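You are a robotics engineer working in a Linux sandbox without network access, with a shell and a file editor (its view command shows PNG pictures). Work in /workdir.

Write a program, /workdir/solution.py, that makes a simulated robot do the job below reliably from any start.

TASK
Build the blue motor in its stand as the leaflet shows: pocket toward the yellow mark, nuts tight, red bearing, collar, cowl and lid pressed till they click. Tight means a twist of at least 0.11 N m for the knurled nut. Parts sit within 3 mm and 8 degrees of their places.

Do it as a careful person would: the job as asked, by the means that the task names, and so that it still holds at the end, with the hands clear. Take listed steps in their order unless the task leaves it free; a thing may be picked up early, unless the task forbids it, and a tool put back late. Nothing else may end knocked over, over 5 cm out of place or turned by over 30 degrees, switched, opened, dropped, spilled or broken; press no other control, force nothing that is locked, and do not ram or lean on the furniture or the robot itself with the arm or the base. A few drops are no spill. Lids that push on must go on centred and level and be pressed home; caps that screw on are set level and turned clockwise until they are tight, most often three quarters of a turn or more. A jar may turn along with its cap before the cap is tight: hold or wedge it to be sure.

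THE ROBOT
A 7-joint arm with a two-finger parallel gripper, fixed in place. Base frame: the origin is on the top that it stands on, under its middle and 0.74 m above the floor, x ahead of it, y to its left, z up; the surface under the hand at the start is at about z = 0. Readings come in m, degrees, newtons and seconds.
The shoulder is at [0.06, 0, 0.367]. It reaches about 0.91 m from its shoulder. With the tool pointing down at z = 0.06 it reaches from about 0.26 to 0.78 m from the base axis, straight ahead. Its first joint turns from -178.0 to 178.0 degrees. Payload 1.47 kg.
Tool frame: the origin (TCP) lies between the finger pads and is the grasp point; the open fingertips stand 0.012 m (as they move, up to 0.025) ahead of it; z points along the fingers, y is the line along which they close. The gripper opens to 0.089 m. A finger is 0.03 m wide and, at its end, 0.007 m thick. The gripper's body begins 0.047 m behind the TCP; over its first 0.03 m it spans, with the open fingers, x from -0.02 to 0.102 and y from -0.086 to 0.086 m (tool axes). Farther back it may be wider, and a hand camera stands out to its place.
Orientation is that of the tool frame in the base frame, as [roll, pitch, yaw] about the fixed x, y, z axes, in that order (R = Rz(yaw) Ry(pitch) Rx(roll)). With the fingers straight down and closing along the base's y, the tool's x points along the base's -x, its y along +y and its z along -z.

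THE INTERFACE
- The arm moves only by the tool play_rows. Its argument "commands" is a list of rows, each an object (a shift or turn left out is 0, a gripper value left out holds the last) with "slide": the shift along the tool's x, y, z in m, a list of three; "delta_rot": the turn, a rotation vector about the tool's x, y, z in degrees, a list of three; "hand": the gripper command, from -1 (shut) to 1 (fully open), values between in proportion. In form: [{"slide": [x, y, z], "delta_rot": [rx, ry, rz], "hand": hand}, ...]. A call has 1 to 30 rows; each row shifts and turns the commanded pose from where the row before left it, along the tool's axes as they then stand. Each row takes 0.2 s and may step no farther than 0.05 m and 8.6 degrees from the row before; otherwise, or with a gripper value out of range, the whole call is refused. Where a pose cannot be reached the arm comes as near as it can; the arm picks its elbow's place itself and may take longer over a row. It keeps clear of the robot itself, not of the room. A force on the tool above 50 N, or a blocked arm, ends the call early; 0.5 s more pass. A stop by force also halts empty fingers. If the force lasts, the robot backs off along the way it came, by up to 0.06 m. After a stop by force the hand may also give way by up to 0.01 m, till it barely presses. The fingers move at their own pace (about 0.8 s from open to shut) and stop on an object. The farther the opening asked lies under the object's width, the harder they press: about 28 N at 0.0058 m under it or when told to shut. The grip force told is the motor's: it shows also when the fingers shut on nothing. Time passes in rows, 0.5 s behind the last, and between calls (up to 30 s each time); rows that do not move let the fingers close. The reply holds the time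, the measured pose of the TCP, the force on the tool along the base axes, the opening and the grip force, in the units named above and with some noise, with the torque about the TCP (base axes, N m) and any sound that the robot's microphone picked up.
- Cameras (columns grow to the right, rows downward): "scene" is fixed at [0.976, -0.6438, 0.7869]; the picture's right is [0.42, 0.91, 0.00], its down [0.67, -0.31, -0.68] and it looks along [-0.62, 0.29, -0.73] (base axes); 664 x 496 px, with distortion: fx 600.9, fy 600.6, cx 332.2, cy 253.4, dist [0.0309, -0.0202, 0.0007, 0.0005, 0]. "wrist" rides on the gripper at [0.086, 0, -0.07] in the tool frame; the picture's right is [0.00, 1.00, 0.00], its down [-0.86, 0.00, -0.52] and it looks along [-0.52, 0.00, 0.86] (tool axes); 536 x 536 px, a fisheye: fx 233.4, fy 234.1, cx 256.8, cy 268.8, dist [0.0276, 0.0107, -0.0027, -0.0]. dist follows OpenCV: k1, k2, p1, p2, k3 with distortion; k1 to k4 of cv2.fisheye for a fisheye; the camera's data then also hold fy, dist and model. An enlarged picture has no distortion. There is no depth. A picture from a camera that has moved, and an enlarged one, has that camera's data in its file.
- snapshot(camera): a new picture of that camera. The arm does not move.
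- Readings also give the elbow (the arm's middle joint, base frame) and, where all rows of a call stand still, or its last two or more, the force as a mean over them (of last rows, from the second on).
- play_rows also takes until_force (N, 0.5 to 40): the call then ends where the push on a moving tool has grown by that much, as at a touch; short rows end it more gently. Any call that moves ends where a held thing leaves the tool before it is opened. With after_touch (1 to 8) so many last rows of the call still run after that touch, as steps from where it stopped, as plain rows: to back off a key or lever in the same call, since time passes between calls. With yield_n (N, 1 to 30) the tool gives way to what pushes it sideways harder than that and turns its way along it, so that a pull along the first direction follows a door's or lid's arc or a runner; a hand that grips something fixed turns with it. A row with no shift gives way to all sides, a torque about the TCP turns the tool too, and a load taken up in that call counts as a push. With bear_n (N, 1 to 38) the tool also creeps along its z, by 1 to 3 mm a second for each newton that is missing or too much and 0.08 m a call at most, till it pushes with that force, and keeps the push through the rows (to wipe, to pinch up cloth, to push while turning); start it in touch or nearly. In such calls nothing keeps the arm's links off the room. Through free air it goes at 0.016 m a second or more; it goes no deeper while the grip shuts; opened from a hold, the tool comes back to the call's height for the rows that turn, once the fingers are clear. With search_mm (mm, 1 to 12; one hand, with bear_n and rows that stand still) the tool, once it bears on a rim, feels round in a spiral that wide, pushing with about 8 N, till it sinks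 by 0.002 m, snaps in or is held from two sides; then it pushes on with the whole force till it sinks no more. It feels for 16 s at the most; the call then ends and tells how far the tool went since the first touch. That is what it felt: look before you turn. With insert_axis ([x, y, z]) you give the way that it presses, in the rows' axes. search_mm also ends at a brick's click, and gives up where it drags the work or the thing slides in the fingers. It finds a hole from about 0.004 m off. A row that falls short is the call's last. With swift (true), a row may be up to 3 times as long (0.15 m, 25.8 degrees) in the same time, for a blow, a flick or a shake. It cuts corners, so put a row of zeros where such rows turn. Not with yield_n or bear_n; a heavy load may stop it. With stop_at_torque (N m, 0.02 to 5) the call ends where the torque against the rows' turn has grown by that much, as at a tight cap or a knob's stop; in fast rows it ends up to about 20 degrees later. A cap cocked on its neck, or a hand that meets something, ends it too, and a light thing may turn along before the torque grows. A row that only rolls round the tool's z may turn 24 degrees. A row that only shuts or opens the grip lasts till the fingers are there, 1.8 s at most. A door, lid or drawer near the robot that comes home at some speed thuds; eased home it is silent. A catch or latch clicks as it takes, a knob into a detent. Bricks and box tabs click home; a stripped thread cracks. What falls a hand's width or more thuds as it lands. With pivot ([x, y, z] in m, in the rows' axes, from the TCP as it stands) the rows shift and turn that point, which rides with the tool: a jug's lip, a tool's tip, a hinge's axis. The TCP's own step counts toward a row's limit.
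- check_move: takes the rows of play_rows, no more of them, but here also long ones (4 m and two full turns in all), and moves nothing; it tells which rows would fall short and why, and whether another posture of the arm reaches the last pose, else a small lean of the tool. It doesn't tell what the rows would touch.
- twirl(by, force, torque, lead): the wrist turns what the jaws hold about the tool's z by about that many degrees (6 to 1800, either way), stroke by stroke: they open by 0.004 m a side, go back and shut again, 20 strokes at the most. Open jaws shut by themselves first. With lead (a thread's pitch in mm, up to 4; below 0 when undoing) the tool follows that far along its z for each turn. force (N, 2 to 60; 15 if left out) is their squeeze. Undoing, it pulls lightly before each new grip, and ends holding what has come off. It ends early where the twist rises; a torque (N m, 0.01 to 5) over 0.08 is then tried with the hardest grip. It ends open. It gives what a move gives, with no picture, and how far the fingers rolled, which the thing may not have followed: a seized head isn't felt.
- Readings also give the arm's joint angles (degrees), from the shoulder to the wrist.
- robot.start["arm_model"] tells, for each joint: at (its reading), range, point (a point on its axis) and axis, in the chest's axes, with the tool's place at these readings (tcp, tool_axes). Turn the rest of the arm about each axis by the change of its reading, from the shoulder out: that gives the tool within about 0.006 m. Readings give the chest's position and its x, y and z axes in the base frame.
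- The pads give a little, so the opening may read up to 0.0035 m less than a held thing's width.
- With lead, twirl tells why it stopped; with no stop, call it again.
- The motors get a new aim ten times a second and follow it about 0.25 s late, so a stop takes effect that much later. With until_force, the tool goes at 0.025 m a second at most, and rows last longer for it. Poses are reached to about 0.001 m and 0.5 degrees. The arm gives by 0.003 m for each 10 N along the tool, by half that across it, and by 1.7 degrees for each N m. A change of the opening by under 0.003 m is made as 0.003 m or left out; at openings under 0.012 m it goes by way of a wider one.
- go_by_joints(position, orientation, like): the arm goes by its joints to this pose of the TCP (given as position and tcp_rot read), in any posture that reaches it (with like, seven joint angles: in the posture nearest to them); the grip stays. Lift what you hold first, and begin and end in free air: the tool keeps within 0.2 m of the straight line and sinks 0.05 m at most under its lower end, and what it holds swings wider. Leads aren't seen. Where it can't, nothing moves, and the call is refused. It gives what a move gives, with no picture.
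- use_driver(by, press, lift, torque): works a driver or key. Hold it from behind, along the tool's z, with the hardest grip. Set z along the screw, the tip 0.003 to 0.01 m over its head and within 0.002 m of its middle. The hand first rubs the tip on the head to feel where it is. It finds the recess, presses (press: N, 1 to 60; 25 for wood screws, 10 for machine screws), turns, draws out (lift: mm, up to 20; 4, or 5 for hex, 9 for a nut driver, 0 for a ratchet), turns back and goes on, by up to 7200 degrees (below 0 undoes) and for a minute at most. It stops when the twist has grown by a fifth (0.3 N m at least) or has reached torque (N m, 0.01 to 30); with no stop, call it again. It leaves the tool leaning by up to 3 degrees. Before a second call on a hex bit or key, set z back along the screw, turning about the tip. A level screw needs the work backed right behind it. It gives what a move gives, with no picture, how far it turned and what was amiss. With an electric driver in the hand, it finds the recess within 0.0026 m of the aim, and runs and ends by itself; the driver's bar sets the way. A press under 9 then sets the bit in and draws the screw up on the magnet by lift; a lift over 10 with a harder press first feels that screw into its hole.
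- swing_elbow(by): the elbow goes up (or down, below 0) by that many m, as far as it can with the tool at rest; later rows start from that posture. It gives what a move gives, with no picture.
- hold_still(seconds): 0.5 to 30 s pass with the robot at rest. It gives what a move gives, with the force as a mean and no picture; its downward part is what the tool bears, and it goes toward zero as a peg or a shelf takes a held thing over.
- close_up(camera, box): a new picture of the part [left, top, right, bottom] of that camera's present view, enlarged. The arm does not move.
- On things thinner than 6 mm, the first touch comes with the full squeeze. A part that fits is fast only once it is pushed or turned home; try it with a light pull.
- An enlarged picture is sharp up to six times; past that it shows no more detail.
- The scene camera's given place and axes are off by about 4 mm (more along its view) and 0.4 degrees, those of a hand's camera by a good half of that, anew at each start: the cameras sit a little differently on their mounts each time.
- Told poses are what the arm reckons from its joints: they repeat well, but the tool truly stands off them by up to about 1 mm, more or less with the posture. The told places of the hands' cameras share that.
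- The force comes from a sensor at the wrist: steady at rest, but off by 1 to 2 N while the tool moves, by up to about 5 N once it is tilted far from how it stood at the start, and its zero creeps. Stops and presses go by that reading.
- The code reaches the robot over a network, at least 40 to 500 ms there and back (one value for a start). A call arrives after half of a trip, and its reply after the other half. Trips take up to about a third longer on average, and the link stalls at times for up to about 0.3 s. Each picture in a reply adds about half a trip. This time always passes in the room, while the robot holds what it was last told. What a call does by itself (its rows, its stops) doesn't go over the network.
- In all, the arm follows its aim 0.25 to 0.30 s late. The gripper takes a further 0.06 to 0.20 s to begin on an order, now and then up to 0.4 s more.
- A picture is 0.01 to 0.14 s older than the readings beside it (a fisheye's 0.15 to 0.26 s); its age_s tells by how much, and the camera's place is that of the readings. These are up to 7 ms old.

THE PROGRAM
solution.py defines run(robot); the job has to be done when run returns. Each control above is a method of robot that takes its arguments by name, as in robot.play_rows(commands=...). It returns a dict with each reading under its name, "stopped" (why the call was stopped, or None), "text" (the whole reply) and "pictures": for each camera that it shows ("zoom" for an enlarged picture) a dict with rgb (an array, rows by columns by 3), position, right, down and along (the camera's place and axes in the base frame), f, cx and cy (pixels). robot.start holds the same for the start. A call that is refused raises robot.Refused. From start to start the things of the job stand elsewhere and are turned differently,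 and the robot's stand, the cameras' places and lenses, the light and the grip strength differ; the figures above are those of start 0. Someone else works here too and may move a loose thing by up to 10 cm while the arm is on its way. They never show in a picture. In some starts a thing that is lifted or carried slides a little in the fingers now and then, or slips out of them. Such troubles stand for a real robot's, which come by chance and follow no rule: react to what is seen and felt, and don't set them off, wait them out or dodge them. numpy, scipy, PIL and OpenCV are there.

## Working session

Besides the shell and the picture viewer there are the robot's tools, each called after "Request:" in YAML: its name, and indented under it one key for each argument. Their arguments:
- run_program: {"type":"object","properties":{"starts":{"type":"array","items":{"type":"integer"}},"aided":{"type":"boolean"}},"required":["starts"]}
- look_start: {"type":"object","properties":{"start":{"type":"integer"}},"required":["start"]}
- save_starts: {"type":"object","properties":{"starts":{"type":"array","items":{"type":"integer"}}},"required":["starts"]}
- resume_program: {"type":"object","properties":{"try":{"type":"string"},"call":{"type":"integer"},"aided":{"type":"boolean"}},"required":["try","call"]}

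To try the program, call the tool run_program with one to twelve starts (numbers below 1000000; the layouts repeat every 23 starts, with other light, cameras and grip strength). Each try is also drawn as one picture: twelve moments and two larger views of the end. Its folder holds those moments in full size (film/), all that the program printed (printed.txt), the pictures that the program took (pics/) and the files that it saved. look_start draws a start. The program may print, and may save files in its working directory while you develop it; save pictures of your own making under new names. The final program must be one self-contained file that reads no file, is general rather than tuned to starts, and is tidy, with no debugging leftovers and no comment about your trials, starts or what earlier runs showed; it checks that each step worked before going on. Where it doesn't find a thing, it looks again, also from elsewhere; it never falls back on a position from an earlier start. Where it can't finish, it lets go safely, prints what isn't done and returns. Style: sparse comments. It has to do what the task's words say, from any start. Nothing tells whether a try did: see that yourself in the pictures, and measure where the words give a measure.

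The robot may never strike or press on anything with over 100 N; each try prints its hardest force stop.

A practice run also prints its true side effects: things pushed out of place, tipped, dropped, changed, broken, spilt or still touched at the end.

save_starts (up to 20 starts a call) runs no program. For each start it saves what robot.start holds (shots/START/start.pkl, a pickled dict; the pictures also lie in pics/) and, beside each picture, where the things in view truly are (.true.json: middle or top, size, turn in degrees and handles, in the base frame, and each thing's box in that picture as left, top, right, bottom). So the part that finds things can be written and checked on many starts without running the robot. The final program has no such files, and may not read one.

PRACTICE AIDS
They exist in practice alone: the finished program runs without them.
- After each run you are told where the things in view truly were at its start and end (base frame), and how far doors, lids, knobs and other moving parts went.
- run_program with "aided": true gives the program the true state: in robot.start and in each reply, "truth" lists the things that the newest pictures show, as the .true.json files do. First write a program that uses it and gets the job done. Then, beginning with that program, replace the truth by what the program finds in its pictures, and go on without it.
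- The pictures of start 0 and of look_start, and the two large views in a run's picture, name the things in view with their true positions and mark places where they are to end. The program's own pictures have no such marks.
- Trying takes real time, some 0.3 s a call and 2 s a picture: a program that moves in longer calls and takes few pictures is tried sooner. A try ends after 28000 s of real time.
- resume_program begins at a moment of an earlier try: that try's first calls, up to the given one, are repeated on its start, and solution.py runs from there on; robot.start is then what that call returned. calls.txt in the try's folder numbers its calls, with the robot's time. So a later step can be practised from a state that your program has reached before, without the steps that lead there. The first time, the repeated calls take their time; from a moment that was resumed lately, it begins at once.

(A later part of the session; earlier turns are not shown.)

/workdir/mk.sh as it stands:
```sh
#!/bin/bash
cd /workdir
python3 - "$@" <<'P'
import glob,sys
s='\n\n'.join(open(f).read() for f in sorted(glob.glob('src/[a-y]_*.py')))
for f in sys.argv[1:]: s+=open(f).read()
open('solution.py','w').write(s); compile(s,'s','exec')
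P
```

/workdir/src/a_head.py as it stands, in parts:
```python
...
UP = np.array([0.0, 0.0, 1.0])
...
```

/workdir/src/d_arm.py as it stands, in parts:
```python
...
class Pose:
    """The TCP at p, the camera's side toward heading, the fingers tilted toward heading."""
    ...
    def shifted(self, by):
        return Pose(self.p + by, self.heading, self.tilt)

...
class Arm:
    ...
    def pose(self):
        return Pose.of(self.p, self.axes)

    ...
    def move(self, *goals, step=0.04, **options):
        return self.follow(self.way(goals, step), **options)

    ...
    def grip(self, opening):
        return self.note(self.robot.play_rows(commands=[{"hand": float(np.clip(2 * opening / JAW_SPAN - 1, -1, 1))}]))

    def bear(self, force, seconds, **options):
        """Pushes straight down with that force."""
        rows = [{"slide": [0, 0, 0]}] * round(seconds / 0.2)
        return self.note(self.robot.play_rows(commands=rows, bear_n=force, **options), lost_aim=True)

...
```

Request:
resume_program:
  try: "027_start14"
  call: 569

```text
start 14: the program ran to its end; ended at 1441 s after 8 calls; force stops 0; side effects: motor rotor is still touched; motor collar is still touched; picture: runs/035_start14/film.png
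truly, at the start (base frame, m): drive end shield middle [0.328, -0.132, 0.04], turned -48.0 degrees; blue motor stator middle [0.11, -0.18, 0.025], turned 146.0 degrees; cage rotor middle [0.658, 0.011, 0.064], turned -19.0 degrees; bearing spacer middle [0.419, -0.244, 0.004], turned -42.0 degrees; green sealed bearing middle [0.227, -0.157, 0.004], turned 144.0 degrees; fan end shield middle [0.684, -0.296, 0.009], turned -176.0 degrees; cooling fan middle [0.678, -0.168, 0.006], turned 10.0 degrees; little yellow capacitor middle [0.192, -0.015, 0.022], turned 172.0 degrees; red sealed bearing middle [0.524, -0.03, 0.004], turned -108.0 degrees; knurled nut middle [0.288, -0.006, 0.007], turned 64.0 degrees; knurled nut middle [0.208, -0.243, 0.007], turned -171.0 degrees; knurled nut middle [0.379, -0.226, 0.007], turned -152.0 degrees; knurled nut middle [0.445, -0.285, 0.007], turned -94.0 degrees; fan collar middle [0.429, -0.321, 0.004], turned -103.0 degrees; blue fan cowl middle [0.825, -0.265, 0.018], turned 110.0 degrees; pocket lid middle [0.544, -0.23, 0.009], turned -128.0 degrees
truly, at the end (base frame, m): drive end shield middle [0.45, -0.125, 0.08], turned -90.0 degrees; blue motor stator middle [0.45, -0.141, 0.074], turned -1.0 degrees; cage rotor middle [0.451, -0.125, 0.074], turned -21.0 degrees; fan end shield middle [0.451, -0.124, 0.105], turned 179.0 degrees; cooling fan middle [0.453, -0.125, 0.121], turned 25.0 degrees; little yellow capacitor middle [0.192, -0.015, 0.022], turned 172.0 degrees; knurled nut middle [0.424, -0.098, 0.114], turned 36.0 degrees; knurled nut middle [0.477, -0.151, 0.114], turned -143.0 degrees; knurled nut middle [0.477, -0.098, 0.114], turned -161.0 degrees; knurled nut middle [0.424, -0.151, 0.114],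 turned -77.0 degrees; fan collar middle [0.453, -0.125, 0.132], turned -61.0 degrees; blue fan cowl middle [0.825, -0.265, 0.018], turned 110.0 degrees; pocket lid middle [0.544, -0.23, 0.009], turned -128.0 degrees; rotor rest middle [0.61, -0.065, 0.024], turned 0.0 degrees; leaflet middle [0.413, 0.178, 0.133], turned -5.0 degrees
10 [ 0.6 -0.2 -0.3] [-2.23, 0.35, 9.82] [179.9, 0.1, -0.3] [0.0, -0.06, -0.01] 0.0092 False
15 [ 1.4 -0.5  0.1] [-3.04, 0.42, 15.02] [179.8, -0.5, -0.3] [0.01, -0.02, -0.01] 0.0037 False
18 [ 1.2 -0.6 -0. ] [-2.94, 0.44, 18.03] [-180.0, -0.1, -0.4] [0.02, 0.0, -0.01] 0.0037 False
21 [ 1.1 -1.  -0. ] [-3.13, 1.18, 20.79] [-180.0, -0.1, -0.3] [0.04, 0.02, 0.0] 0.0037 False
24 [ 1.2 -1.  -0. ] [-3.37, 1.08, 24.13] [-179.9, 0.0, -0.3] [0.03, 0.03, 0.0] 0.0037 False
27 [ 1.3 -0.6 -0.1] [-3.61, 0.56, 26.91] [-179.9, -0.1, -0.4] [0.03, 0.02, 0.0] 0.0037 False
30 [ 1.3 -0.8 -0.1] [-3.44, 0.9, 29.92] [179.8, 0.0, -0.3] [0.04, 0.0, -0.01] 0.0037 False
34 [ 1.6 -0.7 -0.1] [-4.5, 1.1, 34.38] [179.9, -0.1, -0.3] [0.06, 0.07, -0.01] 0.0037 False
```

```bash
cd /workdir && cat > exp7.py <<'P'


def run(robot):
    np.set_printoptions(precision=1,suppress=True)
    a=Arm(robot); p0=a.tips; pose=Pose(a.p,0)
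    a.move(pose.shifted(0.008*UP),step=0.004); a.grip(0.011); a.move(pose.shifted(0.003*UP),step=0.002); r=a.bear(4,2.4,yield_n=3)
    print((a.tips-p0)*1000,r['grip_width'])
    for f in (10,15,18,21,24,27,30,34):
        if a.clicked: break
        r=a.bear(f,2.4,yield_n=8)
        print(f,(a.tips-p0)*1000,r['mean force'],r['tcp_rot'],r['moment'],r['grip_width'],r['grip_force'],a.clicked)
P
./mk.sh exp7.py; for f in runs/02[47]_start*/log.txt; do awk '/in hand/{k=$4} /snap/{match($0,/bear_n.: [0-9]+/); printf "%s:%s ",k,substr($0,RSTART+9,RLENGTH-9)}' $f; echo; done | grep .
```

```text
red:25 colla:25 cowl:20 lid:11 
red:25 
red:20 colla:35 
red:20 colla:20 cowl:20 lid: 
red:25 
red:25 colla:25 cowl:20 lid:11 
red:25 
red:25 
red:25 
red:25 colla:25 cowl:20 lid:8 
red:25 colla:25 cowl:20 lid:11 
red:25 colla:25 cowl:20 lid:8 
red:25 colla:25 cowl:20 lid:8 
red:25 colla:34 cowl:20 lid:8 
red:25 colla:34 cowl:20 lid:8 
red:25 colla:25 cowl:20 lid:8 
red:25 colla:25 cowl:20 lid:8 
red:25 colla:25 cowl:20 lid:8 
red:25 colla:25 cowl:20 lid: 
red:25 colla:25 cowl:20 lid:8 
red:25 colla:25 cowl:20 lid:11 
red:25 colla:25 cowl:20 lid:11 
```

Request:
resume_program:
  try: "027_start14"
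  call: 569

```text
start 14: the program ran to its end; ended at 1447 s after 12 calls; force stops 0; side effects: motor rotor is still touched; motor collar is still touched; picture: runs/036_start14/film.png
truly, at the start (base frame, m): drive end shield middle [0.328, -0.132, 0.04], turned -48.0 degrees; blue motor stator middle [0.11, -0.18, 0.025], turned 146.0 degrees; cage rotor middle [0.658, 0.011, 0.064], turned -19.0 degrees; bearing spacer middle [0.419, -0.244, 0.004], turned -42.0 degrees; green sealed bearing middle [0.227, -0.157, 0.004], turned 144.0 degrees; fan end shield middle [0.684, -0.296, 0.009], turned -176.0 degrees; cooling fan middle [0.678, -0.168, 0.006], turned 10.0 degrees; little yellow capacitor middle [0.192, -0.015, 0.022], turned 172.0 degrees; red sealed bearing middle [0.524, -0.03, 0.004], turned -108.0 degrees; knurled nut middle [0.288, -0.006, 0.007], turned 64.0 degrees; knurled nut middle [0.208, -0.243, 0.007], turned -171.0 degrees; knurled nut middle [0.379, -0.226, 0.007], turned -152.0 degrees; knurled nut middle [0.445, -0.285, 0.007], turned -94.0 degrees; fan collar middle [0.429, -0.321, 0.004], turned -103.0 degrees; blue fan cowl middle [0.825, -0.265, 0.018], turned 110.0 degrees; pocket lid middle [0.544, -0.23, 0.009], turned -128.0 degrees
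truly, at the end (base frame, m): drive end shield middle [0.45, -0.125, 0.08], turned -90.0 degrees; blue motor stator middle [0.451, -0.141, 0.074], turned -1.0 degrees; fan end shield middle [0.451, -0.124, 0.105], turned 179.0 degrees; cooling fan middle [0.452, -0.125, 0.121], turned 26.0 degrees; little yellow capacitor middle [0.192, -0.015, 0.022], turned 172.0 degrees; knurled nut middle [0.424, -0.098, 0.114], turned 36.0 degrees; knurled nut middle [0.477, -0.151, 0.114], turned -143.0 degrees; knurled nut middle [0.477, -0.098, 0.114], turned -161.0 degrees; knurled nut middle [0.424, -0.151, 0.114], turned -77.0 degrees; fan collar middle [0.453, -0.125, 0.133], turned -63.0 degrees; blue fan cowl middle [0.825, -0.265, 0.018], turned 110.0 degrees; pocket lid middle [0.544, -0.23, 0.009], turned -128.0 degrees; rotor rest middle [0.61, -0.065, 0.024], turned 0.0 degrees; leaflet middle [0.413, 0.178, 0.133], turned -5.0 degrees
[-0.5 -0.3 -0.6] 0.0112
10 [ 0.4 -0.3 -1. ] [-2.15, 0.06, 9.51] [179.5, -0.2, 0.2] [-0.01, -0.05, 0.0] 0.0116 0.6 False
15 [ 2.9 -0.5  0.2] [-2.41, 0.8, 14.74] [179.9, -0.5, 0.1] [0.05, -0.05, -0.01] 0.0068 2.0 False
18 [ 3.8 -0.1 -0. ] [-1.86, 1.27, 17.93] [179.9, -0.5, 0.1] [0.04, 0.02, -0.01] 0.0071 2.2 False
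21 [ 4.   0.  -0.1] [-3.17, 1.81, 20.79] [179.9, -0.4, 0.1] [0.06, 0.03, -0.01] 0.0071 1.9 False
24 [ 4.3 -0.1 -0. ] [-4.5, 2.4, 24.09] [179.9, -0.4, 0.1] [0.05, 0.09, -0.02] 0.0071 3.0 False
27 [ 4.3 -0.3 -0.1] [-4.49, 2.75, 26.7] [179.8, -0.6, 0.1] [0.05, 0.1, -0.02] 0.0075 3.2 False
30 [ 4.5 -0.3 -0.1] [-5.44, 3.14, 29.72] [179.8, -0.6, 0.1] [0.04, 0.11, -0.02] 0.0075 3.5 False
34 [ 4.8 -0.3 -0.3] [-7.03, 3.88, 33.99] [179.7, -0.7, 0.1] [0.01, 0.17, -0.02] 0.0082 4.1 False
```

```bash
cd /workdir && cat > exp7.py <<'P'


def run(robot):
    np.set_printoptions(precision=1,suppress=True)
    a=Arm(robot); p0=a.tips
    for f in (10,15,18,21,24,27,30,34):
        if a.clicked: break
        r=a.bear(f,2.4,yield_n=8)
        print(f,(a.tips-p0)*1000,r['mean force'],r['tcp_rot'],r['moment'],r['grip_width'],r['grip_force'],a.clicked)
P
./mk.sh exp7.py; grep -B1 -A1 "in hand colla" runs/027_start2/log.txt | cut -c1-90
```

```text
[696] lift collar [164.2 -58.2   0. ] cost 0.0 tilt 0 roll 0 w 14.7 [-0.2  0.  26.6] 
[700]   in hand colla d [ 0.1 -1.4 -0. ] q 0.85 [  0.2   0.8 153.2] w 14.7 cam [ 1.5 -2.6 
[707]   bear 5 yield_n foot [  0.1   0.3 128.6] w 14.7 [-0.53, 0.34, 2.94]
```

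Request:
resume_program:
  try: "027_start14"
  call: 559

```text
start 14: the program ran to its end; ended at 1429 s after 8 calls; force stops 0; side effects: motor fan is still touched; motor collar is still touched; picture: runs/037_start14/film.png
truly, at the start (base frame, m): drive end shield middle [0.328, -0.132, 0.04], turned -48.0 degrees; blue motor stator middle [0.11, -0.18, 0.025], turned 146.0 degrees; cage rotor middle [0.658, 0.011, 0.064], turned -19.0 degrees; bearing spacer middle [0.419, -0.244, 0.004], turned -42.0 degrees; green sealed bearing middle [0.227, -0.157, 0.004], turned 144.0 degrees; fan end shield middle [0.684, -0.296, 0.009], turned -176.0 degrees; cooling fan middle [0.678, -0.168, 0.006], turned 10.0 degrees; little yellow capacitor middle [0.192, -0.015, 0.022], turned 172.0 degrees; red sealed bearing middle [0.524, -0.03, 0.004], turned -108.0 degrees; knurled nut middle [0.288, -0.006, 0.007], turned 64.0 degrees; knurled nut middle [0.208, -0.243, 0.007], turned -171.0 degrees; knurled nut middle [0.379, -0.226, 0.007], turned -152.0 degrees; knurled nut middle [0.445, -0.285, 0.007], turned -94.0 degrees; fan collar middle [0.429, -0.321, 0.004], turned -103.0 degrees; blue fan cowl middle [0.825, -0.265, 0.018], turned 110.0 degrees; pocket lid middle [0.544, -0.23, 0.009], turned -128.0 degrees
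truly, at the end (base frame, m): drive end shield middle [0.451, -0.125, 0.08], turned -90.0 degrees; blue motor stator middle [0.451, -0.141, 0.074], turned -1.0 degrees; cage rotor middle [0.451, -0.125, 0.074], turned -21.0 degrees; fan end shield middle [0.451, -0.124, 0.105], turned 179.0 degrees; cooling fan middle [0.453, -0.124, 0.121], turned 24.0 degrees; little yellow capacitor middle [0.192, -0.015, 0.022], turned 172.0 degrees; knurled nut middle [0.477, -0.151, 0.114], turned -143.0 degrees; knurled nut middle [0.477, -0.098, 0.114], turned -160.0 degrees; knurled nut middle [0.424, -0.151, 0.114], turned -76.0 degrees; fan collar middle [0.454, -0.125, 0.132], turned -63.0 degrees; blue fan cowl middle [0.825, -0.265, 0.018], turned 110.0 degrees; pocket lid middle [0.544, -0.23, 0.009], turned -128.0 degrees; rotor rest middle [0.61, -0.065, 0.024], turned 0.0 degrees; leaflet middle [0.413, 0.178, 0.133], turned -5.0 degrees
10 [ 0.8 -0.2 -0.2] [-2.36, 0.77, 9.94] [179.7, 0.0, -0.5] [0.08, 0.02, -0.01] 0.015 28.8 False
15 [ 1.2 -0.1 -0.3] [-4.47, 1.42, 14.67] [179.7, 0.0, -0.5] [0.1, 0.02, 0.0] 0.015 27.7 False
18 [ 1.5  0.3 -0.6] [-5.18, 1.0, 17.57] [179.7, -0.2, -0.6] [0.07, 0.01, 0.0] 0.015 27.6 False
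21 [ 1.5  0.1 -1.2] [-6.33, 1.54, 20.85] [179.7, -0.3, -0.5] [0.12, 0.0, 0.0] 0.015 27.5 False
24 [ 2.5 -0.2 -3.7] [-6.86, 2.52, 23.03] [179.8, -0.3, -0.5] [0.19, 0.04, -0.01] 0.015 27.2 False
27 [ 2.7  0.  -3.8] [-7.78, 2.26, 26.85] [179.8, -0.4, -0.5] [0.18, 0.08, -0.01] 0.015 27.5 False
30 [ 2.8  0.  -3.9] [-7.69, 2.62, 29.78] [179.8, -0.6, -0.5] [0.21, 0.05, -0.01] 0.015 28.4 False
34 [ 2.8  0.1 -4. ] [-8.02, 2.39, 33.76] [179.7, -0.7, -0.5] [0.22, 0.1, -0.01] 0.015 28.1 False
```

```bash
cd /workdir && ls && cat mk.sh && wc -l src/*.py && cat src/a_head.py src/b_view.py src/c_edges.py
```

```text
base.py
dev.py
ed.py
exp1.py
exp2.py
exp3.py
exp4.py
exp5.py
exp6.py
exp7.py
gather.py
ih.py
kin0.py
layouts.pkl
lg.sh
mk.sh
mont.py
pics
pics.py
rec.py
rect.py
runs
shots
solution.py
src
src_019
src_024
start0
t1.py
t10.py
t11.py
t12.py
t13.py
t14.py
t15.py
t16.py
t17.py
t18.py
t19.py
t2.py
t20.py
t21.py
t22.py
t23.py
t24.py
t3.py
t4.py
t5.py
t6.py
t7.py
t8.py
t9.py
trace.py
truth.py
v
#!/bin/bash
cd /workdir
python3 - "$@" <<'P'
import glob,sys
s='\n\n'.join(open(f).read() for f in sorted(glob.glob('src/[a-y]_*.py')))
for f in sys.argv[1:]: s+=open(f).read()
open('solution.py','w').write(s); compile(s,'s','exec')
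P
   58 src/a_head.py
   99 src/b_view.py
   86 src/c_edges.py
  159 src/d_arm.py
  122 src/e_parts.py
   92 src/f_eye.py
  130 src/g_grasp.py
  103 src/h_find.py
  341 src/i_bench.py
  259 src/j_job.py
 1449 total
"""Builds the capacitor motor of the leaflet in its stand.

Lengths are in metres and angles in degrees, except in the part drawings, which are in millimetres.
"""
import re
from contextlib import suppress
from dataclasses import dataclass, field, replace
from functools import cache
from itertools import product

import cv2
import numpy as np
from scipy.optimize import least_squares
from scipy.spatial.transform import Rotation

MM = 0.001
UP = np.array([0.0, 0.0, 1.0])


class Trouble(Exception):
    pass


class Blocked(Trouble):
    pass


class Slipped(Trouble):
    pass


def turn(axis, degrees):
    c, s = np.cos(np.radians(degrees)), np.sin(np.radians(degrees))
    i, j = {"x": (1, 2), "y": (2, 0), "z": (0, 1)}[axis]
    m = np.eye(3)
    m[i, i] = m[j, j] = c
    m[i, j], m[j, i] = -s, s
    return m


def wrap(degrees, period=360.0):
    return (degrees + period / 2) % period - period / 2


def toward(degrees):
    return np.array([np.cos(np.radians(degrees)), np.sin(np.radians(degrees)), 0.0])


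def bearing(v):
    return float(np.degrees(np.arctan2(v[1], v[0])))


def at_height(p, z):
    return np.array([p[0], p[1], z], float)


def apart(a, b):
    return float(np.hypot(a[0] - b[0], a[1] - b[1]))
BENCH_GREEN = np.array([101.0, 122.0, 109.0])


def colour_gain(rgb):
    """Gain that gives the bench top, the greenest large thing in a picture, its reference colour."""
    px = cv2.blur(rgb, (5, 5)).reshape(-1, 3).astype(float)
    px = px[px.min(1) > 20]
    greenness = np.log(px) @ [-1, 2, -1]
    r, g, b = (px * BENCH_GREEN / np.median(px[np.abs(greenness - np.percentile(greenness, 92)) < 0.1], axis=0)).T
    return BENCH_GREEN / np.median(px[(g > 1.07 * r) & (g > b) & (g > 40) & (g < 1.9 * r) & (g < 1.6 * b)], axis=0)


def camera_axes(picture):
    return np.array([picture[k] for k in ("right", "down", "along")], float).T


class View:
    """A picture with its camera. error holds the shift and the turn from the camera's told pose to its true one."""

    def __init__(self, picture, gain, error=np.zeros((2, 3))):
        self.picture = picture
        self.rgb = np.minimum(picture["rgb"] * gain, 255 * gain.min()).astype(np.float32)
        self.correct(error)

    def correct(self, error):
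        self.origin = self.picture["position"] + error[0]
        self.axes = Rotation.from_rotvec(error[1]).as_matrix() @ camera_axes(self.picture)

    def project(self, points):
        return project(self.picture, (np.asarray(points) - self.origin) @ self.axes)

    def sample(self, uv):
        uv = np.clip(uv, -10, 1e4).astype(np.float32)
        return cv2.remap(self.rgb, uv[..., 0], uv[..., 1], cv2.INTER_LINEAR)

    def holds(self, uv, border=2):
        h, w = self.rgb.shape[:2]
        return (uv[..., 0] > border) & (uv[..., 0] < w - 1 - border) & (uv[..., 1] > border) & (uv[..., 1] < h - 1 - border)

    def plan(self, grid, z):
        """The picture as seen from straight above, true for things at height z."""
        return self.sample(self.project(grid.points(z)))


def project(lens, q):
    x, y, z = np.moveaxis(q, -1, 0)
    if lens.get("model") == "fisheye":
        r = np.hypot(x, y) + 1e-12
        t = np.arctan2(r, z)
        t = t * np.polyval([*lens["dist"][::-1], 1], t * t)
        x, y = x / r * t, y / r * t
    else:
        x, y = x / np.maximum(z, 1e-3), y / np.maximum(z, 1e-3)
        if lens.get("model") == "radial":
            k1, k2, _, _, k3 = lens["dist"]
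            grow = np.polyval([k3, k2, k1, 1], np.minimum(x * x + y * y, 1.0))
            x, y = x * grow, y * grow
    return np.stack([lens["f"] * x + lens["cx"], lens.get("fy", lens["f"]) * y + lens["cy"]], -1)


class Grid:
    """A level raster round a middle, turned by yaw."""

    def __init__(self, middle, half_x, half_y, cell, yaw=0.0):
        self.cell = cell
        x, y = np.meshgrid(*(np.arange(-round(h / cell), round(h / cell) + 1) * cell for h in (half_x, half_y)))
        self.xy = np.stack([x, y], -1) @ turn("z", yaw)[:2, :2].T + np.asarray(middle)[:2]

    def points(self, z):
        return np.dstack([self.xy, np.full(self.xy.shape[:2], z)])

    def ring_mean(self, image, inner, outer):
        n = int(outer / self.cell + 1)
        r = np.hypot(*np.mgrid[-n:n + 1, -n:n + 1]) * self.cell
        kernel = np.clip((outer - r) / self.cell + 0.5, 0, 1)
        if inner > 0:
            kernel *= np.clip((r - inner) / self.cell + 0.5, 0, 1)
        return cv2.filter2D(image.astype(np.float32), -1, np.float32(kernel / kernel.sum()))

    def peaks(self, score, floor, spacing, count=8):
        score, found = score.copy(), []
        while len(found) < count and score.max() > floor:
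            i = np.unravel_index(score.argmax(), score.shape)
            found.append((float(score[i]), self.xy[i].copy()))
            score[np.linalg.norm(self.xy - self.xy[i], axis=-1) < spacing] = -np.inf
        return found


def stitched(views, grid):
    """Views from one place as one picture that looks straight down; later ones cover earlier ones."""
    points = grid.points(0.0)
    rgb = np.zeros(points.shape, np.float32)
    for view in views:
        uv = view.project(points)
        rgb = np.where(view.holds(uv)[..., None], view.sample(uv), rgb)
    origin = views[0].origin
    right, down = (points[0, 1] - points[0, 0]) / grid.cell, (points[1, 0] - points[0, 0]) / grid.cell
    cx, cy = (origin - points[0, 0]) @ np.array([right, down]).T / grid.cell
    return View(dict(rgb=rgb, position=origin, right=right, down=down, along=-UP, f=origin[2] / grid.cell, cx=cx, cy=cy), np.ones(3))
# How the colour inside an edge differs from that outside; ANY takes each kind of change.
ANY = (0.0, 0.0, 0.0)
LIGHT, DARK = (0.58, 0.58, 0.58), (-0.58, -0.58, -0.58)
RED, GREEN, BLUE = (0.82, -0.41, -0.41), (-0.82, 0.41, -0.41), (-0.71, 0.0, 0.71)
YELLOW, BRASS, WARM = (0.6, 0.45, -0.66), (0.75, 0.6, -0.2), (0.9, 0.3, -0.3)


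def less(tone):
    return tuple(-c for c in tone)


def circle(r, z, tone, x=0.0, y=0.0, count=60):
    """Edges are rows of place, outward direction and tone."""
    out = np.array([toward(a) for a in np.linspace(0, 360, count, endpoint=False)])
    return np.hstack([(r * out + [x, y, z]) * MM, out, np.tile(tone, (len(out), 1))])


def side(x, y0, y1, z, tone, turns=(0, 90, 180, 270)):
    y = np.linspace(y0, y1, int(abs(y1 - y0) / 2) + 2)
    return np.array([[*turn("z", a) @ [x * MM, v * MM, z * MM], *toward(a), *tone] for a in turns for v in y])


def corners(offset):
    return [(offset, offset), (-offset, offset), (-offset, -offset), (offset, -offset)]


def placed(edges, p, axes):
    return np.hstack([edges[:, :3] @ axes.T + p, edges[:, 3:6] @ axes.T, edges[:, 6:]])


def contrast(change, tone):
    signed = (change * tone).sum(-1)
    return np.where(np.any(tone != 0, -1), signed, np.linalg.norm(change, axis=-1))


def edge_strength(view, edges, gap=0.5 * MM):
    inner, outer = (view.project(edges[..., :3] + s * gap * edges[..., 3:6]) for s in (-1, 1))
    change = contrast(view.sample(inner) - view.sample(outer), edges[..., 6:])
    return (np.tanh(change / 30) * view.holds(inner)).mean(-1)


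def find_edges(view, edges, reach):
    """For each edge point: the picture's edge next to it, its normal per mm, and whether there is one."""
    p, out = edges[:, :3], edges[:, 3:6]
    uv = view.project(p)
    along = view.project(p + MM * np.cross(UP, out)) - uv
    along /= np.linalg.norm(along, axis=1, keepdims=True)
    normal = along[:, ::-1] * [1, -1]
    per_mm = ((view.project(p + MM * out) - uv) * normal).sum(1, keepdims=True)
    normal *= np.sign(per_mm)
    per_mm = np.abs(per_mm)
    half = max(2.5, reach / MM * np.median(per_mm))
    s = np.arange(-int(2 * half) - 6, int(2 * half) + 7) / 2
    lines = uv[:, None] + s[:, None] * normal[:, None]
    profile = sum(view.sample(lines + k * along[:, None]) for k in (-2, 0, 2)) / 3
    profile = cv2.GaussianBlur(profile, (7, 1), 1.5)
    change = contrast(profile[:, :-4] - profile[:, 4:], edges[:, None, 6:])
    s = s[2:-2]
    crest = (change[:, 1:-1] >= change[:, :-2]) & (change[:, 1:-1] > change[:, 2:]) & (np.abs(s[1:-1]) <= half)
    merit = crest * np.sqrt(np.maximum(change[:, 1:-1], 0)) * np.exp(-0.5 * (s[1:-1] / half) ** 2)
    i, rows = merit.argmax(1) + 1, np.arange(len(p))
    a, b, c = change[rows, i - 1], change[rows, i], change[rows, i + 1]
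    offset = s[i] + 0.25 * (a - c) / np.minimum(a - 2 * b + c, -1e-6)
    good = (merit.max(1) > 0) & (b > 5) & view.holds(uv, half + 3)
    return uv + offset[:, None] * normal, normal / per_mm, good


def fit_edges(scene, start, reaches=(1.5, 0.8, 0.5), prior=None):
    """Moves the numbers that scene() turns into (view, edges) pairs till the edges lie on the pictures'.

    Gives the numbers and the share of edge points that were found in place.
    """
    x = np.array(start, float)
    for reach in reaches:
        found = [find_edges(view, edges, reach * MM) for view, edges in scene(x)]

        def misses(x):
            return np.concatenate([(((view.project(edges[:, :3]) - uv) * normal).sum(1))[good]
                                   for (view, edges), (uv, normal, good) in zip(scene(x), found)])

        if len(misses(x)) < 8:
            return x, 0.0
        held = (lambda x: (x - start) * prior) if prior is not None else (lambda x: [])
        x = least_squares(lambda x: np.r_[misses(x), held(x)], x, loss="cauchy", f_scale=0.2 * reach,
                          x_scale="jac", max_nfev=15).x
    return x, float((np.abs(misses(x)) < 0.35).sum() / sum(len(good) for _, _, good in found))
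```

```bash
cd /workdir && cat src/d_arm.py src/e_parts.py src/f_eye.py
```

```text
SHOULDER = np.array([0.06, 0.0, 0.367])
JAW_SPAN = 0.0888
FLIP = np.diag([1.0, -1.0, -1.0])


def azimuth(p):
    return bearing(np.asarray(p)[:2] - SHOULDER[:2])


def tip_reach(opening):
    """How far the fingertips stand ahead of the TCP: they swing on 55 mm links."""
    return np.sqrt(0.055 ** 2 - (opening / 2 - 0.009) ** 2) - 0.030


@dataclass
class Pose:
    """The TCP at p, the camera's side toward heading, the fingers tilted toward heading."""
    p: np.ndarray
    heading: float
    tilt: float = 0.0

    @staticmethod
    def of(p, axes):
        return Pose(p, bearing(axes[:, 1]) + 90, np.degrees(np.arctan2(axes[2, 0], -axes[2, 2])))

    @property
    def axes(self):
        return turn("z", self.heading) @ FLIP @ turn("y", self.tilt)

    @property
    def roll(self):
        """About the angle of the last joint."""
        return wrap(self.heading - azimuth(self.p))

    def shifted(self, by):
        return Pose(self.p + by, self.heading, self.tilt)

    def at(self, z):
        return Pose(at_height(self.p, z), self.heading, self.tilt)

    def way_to(self, goal, step=0.04):
        """Poses on the way to goal; long ways bend round the base, and the last joint never passes its end."""
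        length = np.linalg.norm(goal.p - self.p)
        swing = azimuth(goal.p) - azimuth(self.p)
        spin = swing + goal.roll - self.roll
        n = int(max(length * 1.1 / step, np.hypot(spin, goal.tilt - self.tilt) / 8)) + 1
        poses = []
        for t in np.arange(1, n + 1) / n:
            p = self.p + t * (goal.p - self.p)
            if abs(swing) > 15:
                r = (1 - t) * apart(self.p, SHOULDER) + t * apart(goal.p, SHOULDER)
                p = at_height(SHOULDER + r * toward(azimuth(self.p) + t * swing), p[2])
            poses.append(Pose(p, self.heading + t * spin, self.tilt + t * (goal.tilt - self.tilt)))
        return poses


class Arm:
    def __init__(self, robot):
        self.robot = robot
        self.clicked = False
        self.holding = 0.0
        self.note(robot.start, lost_aim=True)

    def note(self, reply, lost_aim=False):
        self.reply = reply
        self.p = np.array(reply["position"])
        self.axes = Rotation.from_euler("xyz", reply["tcp_rot"], degrees=True).as_matrix()
        self.opening = reply["grip_width"]
        self.clicked |= bool(re.search("heard:.*(snap|click)", reply["text"]))
        self.stopped = reply["stopped"] or "out of reach" * ("out of reach" in reply["text"])
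        if lost_aim or self.stopped:
            self.aim = (self.p, self.axes)
        if self.holding and ("left the tool" in self.stopped or self.opening < self.holding - 0.004):
            raise Slipped("a part slipped out of the fingers")
        return reply

    @property
    def pose(self):
        return Pose.of(self.p, self.axes)

    def rows(self, poses, most_turn=8.5):
        (p, axes), rows = self.aim, []
        for pose in poses:
            twist = Rotation.from_matrix(axes.T @ pose.axes).as_rotvec(degrees=True)
            n = int(np.linalg.norm(twist) / most_turn) + 1
            for _ in range(n):
                rows.append({"slide": (axes.T @ (pose.p - p) / n).tolist(), "delta_rot": (twist / n).tolist()})
                axes = axes @ Rotation.from_rotvec(twist / n, degrees=True).as_matrix()
            p, axes = pose.p, pose.axes
        return rows

    def follow(self, poses, **options):
        rows = self.rows(poses)
        self.aim = (poses[-1].p, poses[-1].axes)
        for first in range(0, len(rows), 30):
            self.note(self.robot.play_rows(commands=rows[first:first + 30], **options))
            if "left the tool" in self.stopped:  # the empty fingers have let go of what they touched
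                return self.follow(poses[np.argmin([np.linalg.norm(pose.p - self.p) for pose in poses]):], **options)
            if self.stopped:
                return False
        return True

    def way(self, goals, step):
        poses = [Pose.of(*self.aim)]
        for goal in goals:
            poses += poses[-1].way_to(goal, step)
        return poses[1:]

    def move(self, *goals, step=0.04, **options):
        return self.follow(self.way(goals, step), **options)

    def can_reach(self, *goals):
        poses = self.way(goals, 0.04)
        return "would fall short" not in self.robot.check_move(commands=self.rows(poses[::-1 - len(poses) // 30][::-1], 90))

    @property
    def tips(self):
        return self.p + tip_reach(self.opening) * self.axes[:, 2]

    def settle(self):
        """In free air the reading tells where the robot's own aim lies, to within its steps."""
        p, axes = self.aim
        twist = Rotation.from_matrix(axes.T @ self.axes).as_rotvec()
        shift = self.p - p
        self.aim = (p + shift * (1.0 if np.linalg.norm(shift) > 1.2 * MM else 0.3),
                    axes @ Rotation.from_rotvec(twist * (1.0 if np.linalg.norm(twist) > 0.012 else 0.3)).as_matrix())

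    def rest(self, seconds=0.5):
        return self.note(self.robot.hold_still(seconds=seconds))

    def elbow_out(self):
        return float(np.cross(toward(azimuth(self.p)), np.array(self.reply["elbow"]) - SHOULDER)[2])

    def raise_elbow(self):
        if abs(self.elbow_out()) > 0.05:
            self.note(self.robot.swing_elbow(by=0.2), lost_aim=True)

    def go_by_joints(self, goal):
        """To goal, in the posture that has the elbow up."""
        orientation = Rotation.from_matrix(goal.axes).as_euler("xyz", degrees=True)
        like = [azimuth(goal.p), 0, 0, 120, 0, 60, -goal.roll]
        self.note(self.robot.go_by_joints(position=goal.p.tolist(), orientation=orientation.tolist(), like=like), lost_aim=True)

    def grip(self, opening):
        return self.note(self.robot.play_rows(commands=[{"hand": float(np.clip(2 * opening / JAW_SPAN - 1, -1, 1))}]))

    def bear(self, force, seconds, **options):
        """Pushes straight down with that force."""
        rows = [{"slide": [0, 0, 0]}] * round(seconds / 0.2)
        return self.note(self.robot.play_rows(commands=rows, bear_n=force, **options), lost_aim=True)

    def twirl(self, **options):
        return self.note(self.robot.twirl(**options), lost_aim=True)

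    def unwind(self):
        """Turns the last joint back to its middle."""
        pose, by = self.pose, self.reply["joint angles"][6]
        n = int(abs(by) / 8) + 1
        return self.follow([Pose(pose.p, pose.heading + by * (k + 1) / n) for k in range(n)])
def post(radius, top, x=0.0, y=0.0, half=0.0):
    """Solids are rows of x, y, yaw, half sides, corner radius and top."""
    return np.array([x * MM, y * MM, 0, half * MM, half * MM, radius * MM, top * MM])


def placed_solids(solids, p, yaw):
    solids = np.array(solids)
    solids[:, :2] = solids[:, :2] @ turn("z", yaw)[:2, :2].T + p[:2]
    return solids + [0, 0, yaw, 0, 0, 0, p[2]]


@dataclass(eq=False)
class Kind:
    """A part's drawing. It is gripped across width, with the fingertips tips above its foot.

    Where it matters, the hand's heading is the part's turn plus across, give or take whole periods.
    """
    name: str
    radius: float
    height: float
    width: float
    tips: float
    edges: list
    solids: list = None
    period: float = 0.0
    across: float = 0.0

    def __post_init__(self):
        self.solids = self.solids or [post(self.radius, self.height)]
        self.radius, self.height, self.width, self.tips = np.array([self.radius, self.height, self.width, self.tips]) * MM
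        self.edges = np.vstack(self.edges)


ROD = 26.5
POCKET = 49.5
DRIVE = Kind("drive end shield", 45, 79, 80, 58,
             [circle(7.6, 4, DARK), circle(14.7, 12.2, ANY), side(31.85, -20, 20, 9, LIGHT)],
             [post(0, 12, half=32), *(post(5, 79, *c) for c in corners(ROD))], period=90, across=45)
RED_BEARING = Kind("red bearing", 13, 8, 26, 2,
                   [circle(10.63, 8, RED), circle(7.14, 8, less(RED)), circle(5.22, 8, DARK)])
STATOR = Kind("stator", 64, 50, 62, 34,
              [circle(31, 50, BLUE), circle(28.6, 50, DARK), circle(17.2, 38.3, DARK),
               circle(13.1, 31, DARK, y=-POCKET), circle(15.1, 31, ANY, y=-POCKET)],
              [post(31.5, 50), post(15, 31, y=-POCKET)], period=90)
ROTOR = Kind("rotor", 16.5, 128, 8, 88, [circle(15.0, 78.5, LIGHT), circle(1.4, 128, LIGHT, count=24)],
             [post(16.5, 80), post(5, 128)])
SPACER = Kind("spacer", 7.5, 7, 15, 1.5, [circle(7.25, 6.5, ANY), circle(4.5, 6.5, DARK)])
GREEN_BEARING = Kind("green bearing", 11, 7, 22, 1.5,
                     [circle(8.8, 7, GREEN), circle(6.07, 7, less(GREEN)), circle(4.17, 7, DARK)])
SHIELD = Kind("fan end shield", 45, 17, 64, 3.5,
              [circle(5.13, 17, DARK), side(31.85, -28, 28, 10.7, LIGHT), *(circle(3.6, 10.7, DARK, *c, 30) for c in corners(ROD))],
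              [post(0, 11, half=32), post(26, 14), post(13, 17)], period=90)
NUT = Kind("knurled nut", 8, 14, 16, 6, [circle(7.4, 14, BRASS), circle(2.7, 14, DARK)])
FAN = Kind("fan", 22.5, 12.5, 44, 1, [circle(3.2, 12.4, DARK), circle(22.5, 1.7, LIGHT)])
COLLAR = Kind("collar", 7.5, 8, 15, 2, [circle(7.5, 7.5, WARM), circle(3.18, 7.5, DARK)])
COWL = Kind("cowl", 28.5, 36, 57, 20, [*(circle(r, 36.3, LIGHT) for r in (11.6, 16.6, 21.5)),
                                        *(circle(r, 36.3, DARK) for r in (14.3, 19.3, 24.3))])
CAPACITOR = Kind("capacitor", 13, 44, 22, 32, [circle(8, 44.2, LIGHT), circle(11, 41.3, YELLOW)])
LID = Kind("lid", 15, 18, 30, 7, [circle(14, 18, ANY), circle(15, 17, ANY)])
KINDS = (DRIVE, RED_BEARING, STATOR, ROTOR, SPACER, GREEN_BEARING, SHIELD, NUT, FAN, COLLAR, COWL, CAPACITOR, LID)
MOTOR = Kind("motor", 64, 145, 0, 0, [circle(1, 0, ANY)], [post(3, 120, half=32), post(29, 146), post(15, 100, y=-POCKET)])
REST = Kind("rotor rest", 56, 48, 80, 0, [side(29.8, -25, 25, 48, WARM), circle(7.4, 48, DARK)],
            [post(0, 8, half=40), post(0, 49, half=30)], period=90)
STAND = Kind("stand", 93, 49, 0, 0, [circle(12, 40, DARK), side(39.85, -14, 14, 40, WARM), side(65.7, -45, 45, 5.2, BLUE),
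                                     *(circle(5, 10, LIGHT, *c, 24) for c in corners(56))],
             [post(0, 6, half=66), post(0, 49, half=40), *(post(6, 11, *c) for c in corners(56))], period=360)
SHAFT_TIP = Kind("shaft", 4, 138, 0, 0, [circle(1.4, 138, LIGHT, count=24)])
PLATE = 0.006
ROBOT_SOLIDS = np.array([[0, 0.047, 0, 0.137, 0.173, 0, 0.1], [*SHOULDER[:2], 0, 0, 0, 0.065, 0.42]])


@dataclass(eq=False)
class Part:
    """A part with the middle of its foot at p."""
    kind: Kind
    p: np.ndarray
    yaw: float = 0.0
    sure: float = 1.0
    doubts: int = 0
    misses: list = field(default_factory=list)

    @property
    def trust(self):
        return self.sure - 0.2 * self.doubts

    @property
    def edges(self):
        return placed(self.kind.edges, self.p, turn("z", self.yaw))

    @property
    def solids(self):
        return placed_solids(self.kind.solids, self.p, self.yaw)

    @property
    def footprint(self):
        cells = Grid(self.p, 0.07, 0.07, 0.004, self.yaw).points(self.p[2] + MM).reshape(-1, 3)
        return cells[solid_distance(self.solids, cells) < 0.002]


def best_place(view, part, span, cell, turns=(0,)):
    """The part, shifted and turned to where its edges stand out most."""
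    shifts = Grid(part.p, span, span, cell).points(part.p[2]).reshape(-1, 1, 3)
    best = (-np.inf, part)
    for yaw in part.yaw + np.array(turns if part.kind.period else (0,)):
        trial = np.repeat(placed(part.kind.edges[::2], 0, turn("z", yaw))[None], len(shifts), 0)
        trial[..., :3] += shifts
        strength = edge_strength(view, trial, 0.7 * cell)
        if strength.max() > best[0]:
            best = (strength.max(), Part(part.kind, shifts[strength.argmax(), 0], yaw))
    return best[1]


def fit_place(views, part):
    """The part where its drawing lies on the pictures' edges; sure is the share that does."""
    def scene(x):
        grown = np.hstack([edges[:, :3] + 0.5 * MM * np.tanh(2 * x[4]) * edges[:, 3:6], edges[:, 3:]])
        return [(view, placed(grown, x[:3] * MM, turn("z", x[3]))) for view in views]

    edges = part.kind.edges
    prior = np.array([0, 0, 0.3 if len(views) > 1 else 100, 0.05 if part.kind.period else 100, 1])
    x, quality = fit_edges(scene, np.r_[part.p / MM, part.yaw, 0], prior=prior)
    return Part(part.kind, at_height(x * MM, part.p[2]), x[3], quality)
class Eye:
    """The wrist camera. Its told pose is off by mount, which rides with the hand, and by bias, which does not."""

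    def __init__(self, arm):
        self.arm = arm
        self.lens = arm.robot.start["pictures"]["wrist"]
        self.place = arm.axes.T @ (self.lens["position"] - arm.p)
        self.axes = arm.axes.T @ camera_axes(self.lens)
        self.gain = colour_gain(self.lens["rgb"])
        self.mount, self.bias = np.zeros((2, 2, 3))

    def view(self, picture):
        return View(picture, self.gain, self.mount @ self.arm.axes.T - self.bias)

    def wide(self):
        return self.view(self.arm.robot.snapshot(camera="wrist")["pictures"]["wrist"])

    def off_hand(self):
        """The shift and the turn from where the hand carries the camera to its told pose."""
        arm, picture = self.arm, self.wide().picture
        twist = Rotation.from_matrix(camera_axes(picture) @ (arm.axes @ self.axes).T)
        return np.array([picture["position"] - arm.p - arm.axes @ self.place, twist.as_rotvec()])

    def local(self, points):
        return ((points - self.arm.p) @ self.arm.axes - self.place) @ self.axes

    def enlarged(self, middle, half):
        u, v = np.clip(middle, half, self.lens["rgb"].shape[0] - 1 - half)
        reply = self.arm.robot.close_up(camera="wrist", box=[u - half, v - half, u + half, v + half])
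        return self.view(reply["pictures"]["zoom"])

    def look(self, edges, spare):
        """An enlarged picture of these edges and what lies within spare of them."""
        q = self.local(edges[:, :3])
        uv = project(self.lens, q)
        half = np.ptp(uv, axis=0).max() / 2 + self.lens["f"] * spare / np.linalg.norm(q, axis=1).mean()
        return self.enlarged((uv.min(0) + uv.max(0)) / 2, np.clip(half, 45, 130))

    def sweep(self, middle, half_x, half_y, yaw):
        """A sharp picture of this part of the bench, put together from enlargements."""
        uv = project(self.lens, self.local(Grid(middle, half_x, half_y, 0.01, yaw).points(0.01))).reshape(-1, 2)
        low, high = uv.min(0), uv.max(0)
        counts = np.ceil((high - low) / 125).astype(int)
        half = max(45, ((high - low) / counts).max() / 2 + 3)
        tiles = [low + (np.array(k) + 0.5) * (high - low) / counts for k in np.ndindex(*counts)]
        tiles = [tile for tile in tiles if (np.abs(uv - tile) < half).all(1).sum() > 12]
        views = sorted((self.enlarged(tile, half) for tile in tiles), key=lambda view: view.picture["f"])
        return stitched([self.wide(), *views], Grid(middle, half_x + 0.06, half_y + 0.06, 0.5 * MM, yaw))

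    def above(self, point, heading, z):
        """The pose that has the camera straight over point."""
        return Pose(at_height(point - self.place[0] * toward(heading), z), heading)


def stand_candidates(view, grid):
    r, g, b = np.moveaxis(view.plan(grid, 0.04) + 1, -1, 0)
    wood = (r > 1.13 * g) & (r < 1.7 * g) & (g > 1.2 * b) & (g < 2.1 * b) & (r > 90)
    score = grid.ring_mean(wood, 0.015, 0.038) - grid.ring_mean(wood, 0.062, 0.075) - 0.5 * grid.ring_mean(wood, 0, 0.008)
    return grid.peaks(score, 0.2, 0.07, 3)


def mark_yaw(view, middle):
    """The turn of the stand, whose -y side bears the yellow mark, and how much of the mark shows."""
    def yellow(yaw):
        r, g, b = np.moveaxis(view.plan(Grid(middle - 0.055 * toward(yaw + 90), 0.025, 0.008, MM, yaw), 0.004), -1, 0)
        return ((g > 0.8 * r) & (g > 1.7 * b) & (r > 130)).mean()

    share, yaw = max((yellow(yaw), yaw) for yaw in range(-180, 180, 2))
    return yaw, share


def calibrate(shots, stand):
    """The stand's place and the camera's mount and bias, from views of it with the hand's axes and Eye.off_hand."""
    views, hands, offs = zip(*shots)
    terms = np.vstack([np.hstack([hand, np.eye(3)[:, :2]]) for hand in hands])
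    bias = np.linalg.lstsq(terms, np.hstack(offs).T, rcond=None)[0][3:].T @ np.eye(2, 3)
    seen = [fit_place([view], best_place(view, stand, 12 * MM, MM, (-3, 0, 3))) for view in views]
    spots = [view.project(part.edges[::5, :3]) for view, part in zip(views, seen)]

    def scene(x):
        for view, hand in zip(views, hands):
            view.correct(x[3:].reshape(2, 3) * MM @ hand.T - bias)
        edges = Part(STAND, at_height(x * MM, 0), x[2]).edges
        return [(view, edges) for view in views]

    def misses(x):
        return np.concatenate([(view.project(edges[::5, :3]) - uv).ravel() for (view, edges), uv in zip(scene(x), spots)])

    start = np.r_[stand.p[:2] / MM, stand.yaw, np.zeros(6)]
    rough = least_squares(lambda x: np.r_[misses(x), 6 * x[3:]], start, loss="soft_l1", f_scale=3).x
    x, quality = fit_edges(scene, rough, (2.5, 1.5, 0.8, 0.5))
    return Part(STAND, at_height(x * MM, 0), x[2], quality), x[3:].reshape(2, 3) * MM, bias
```

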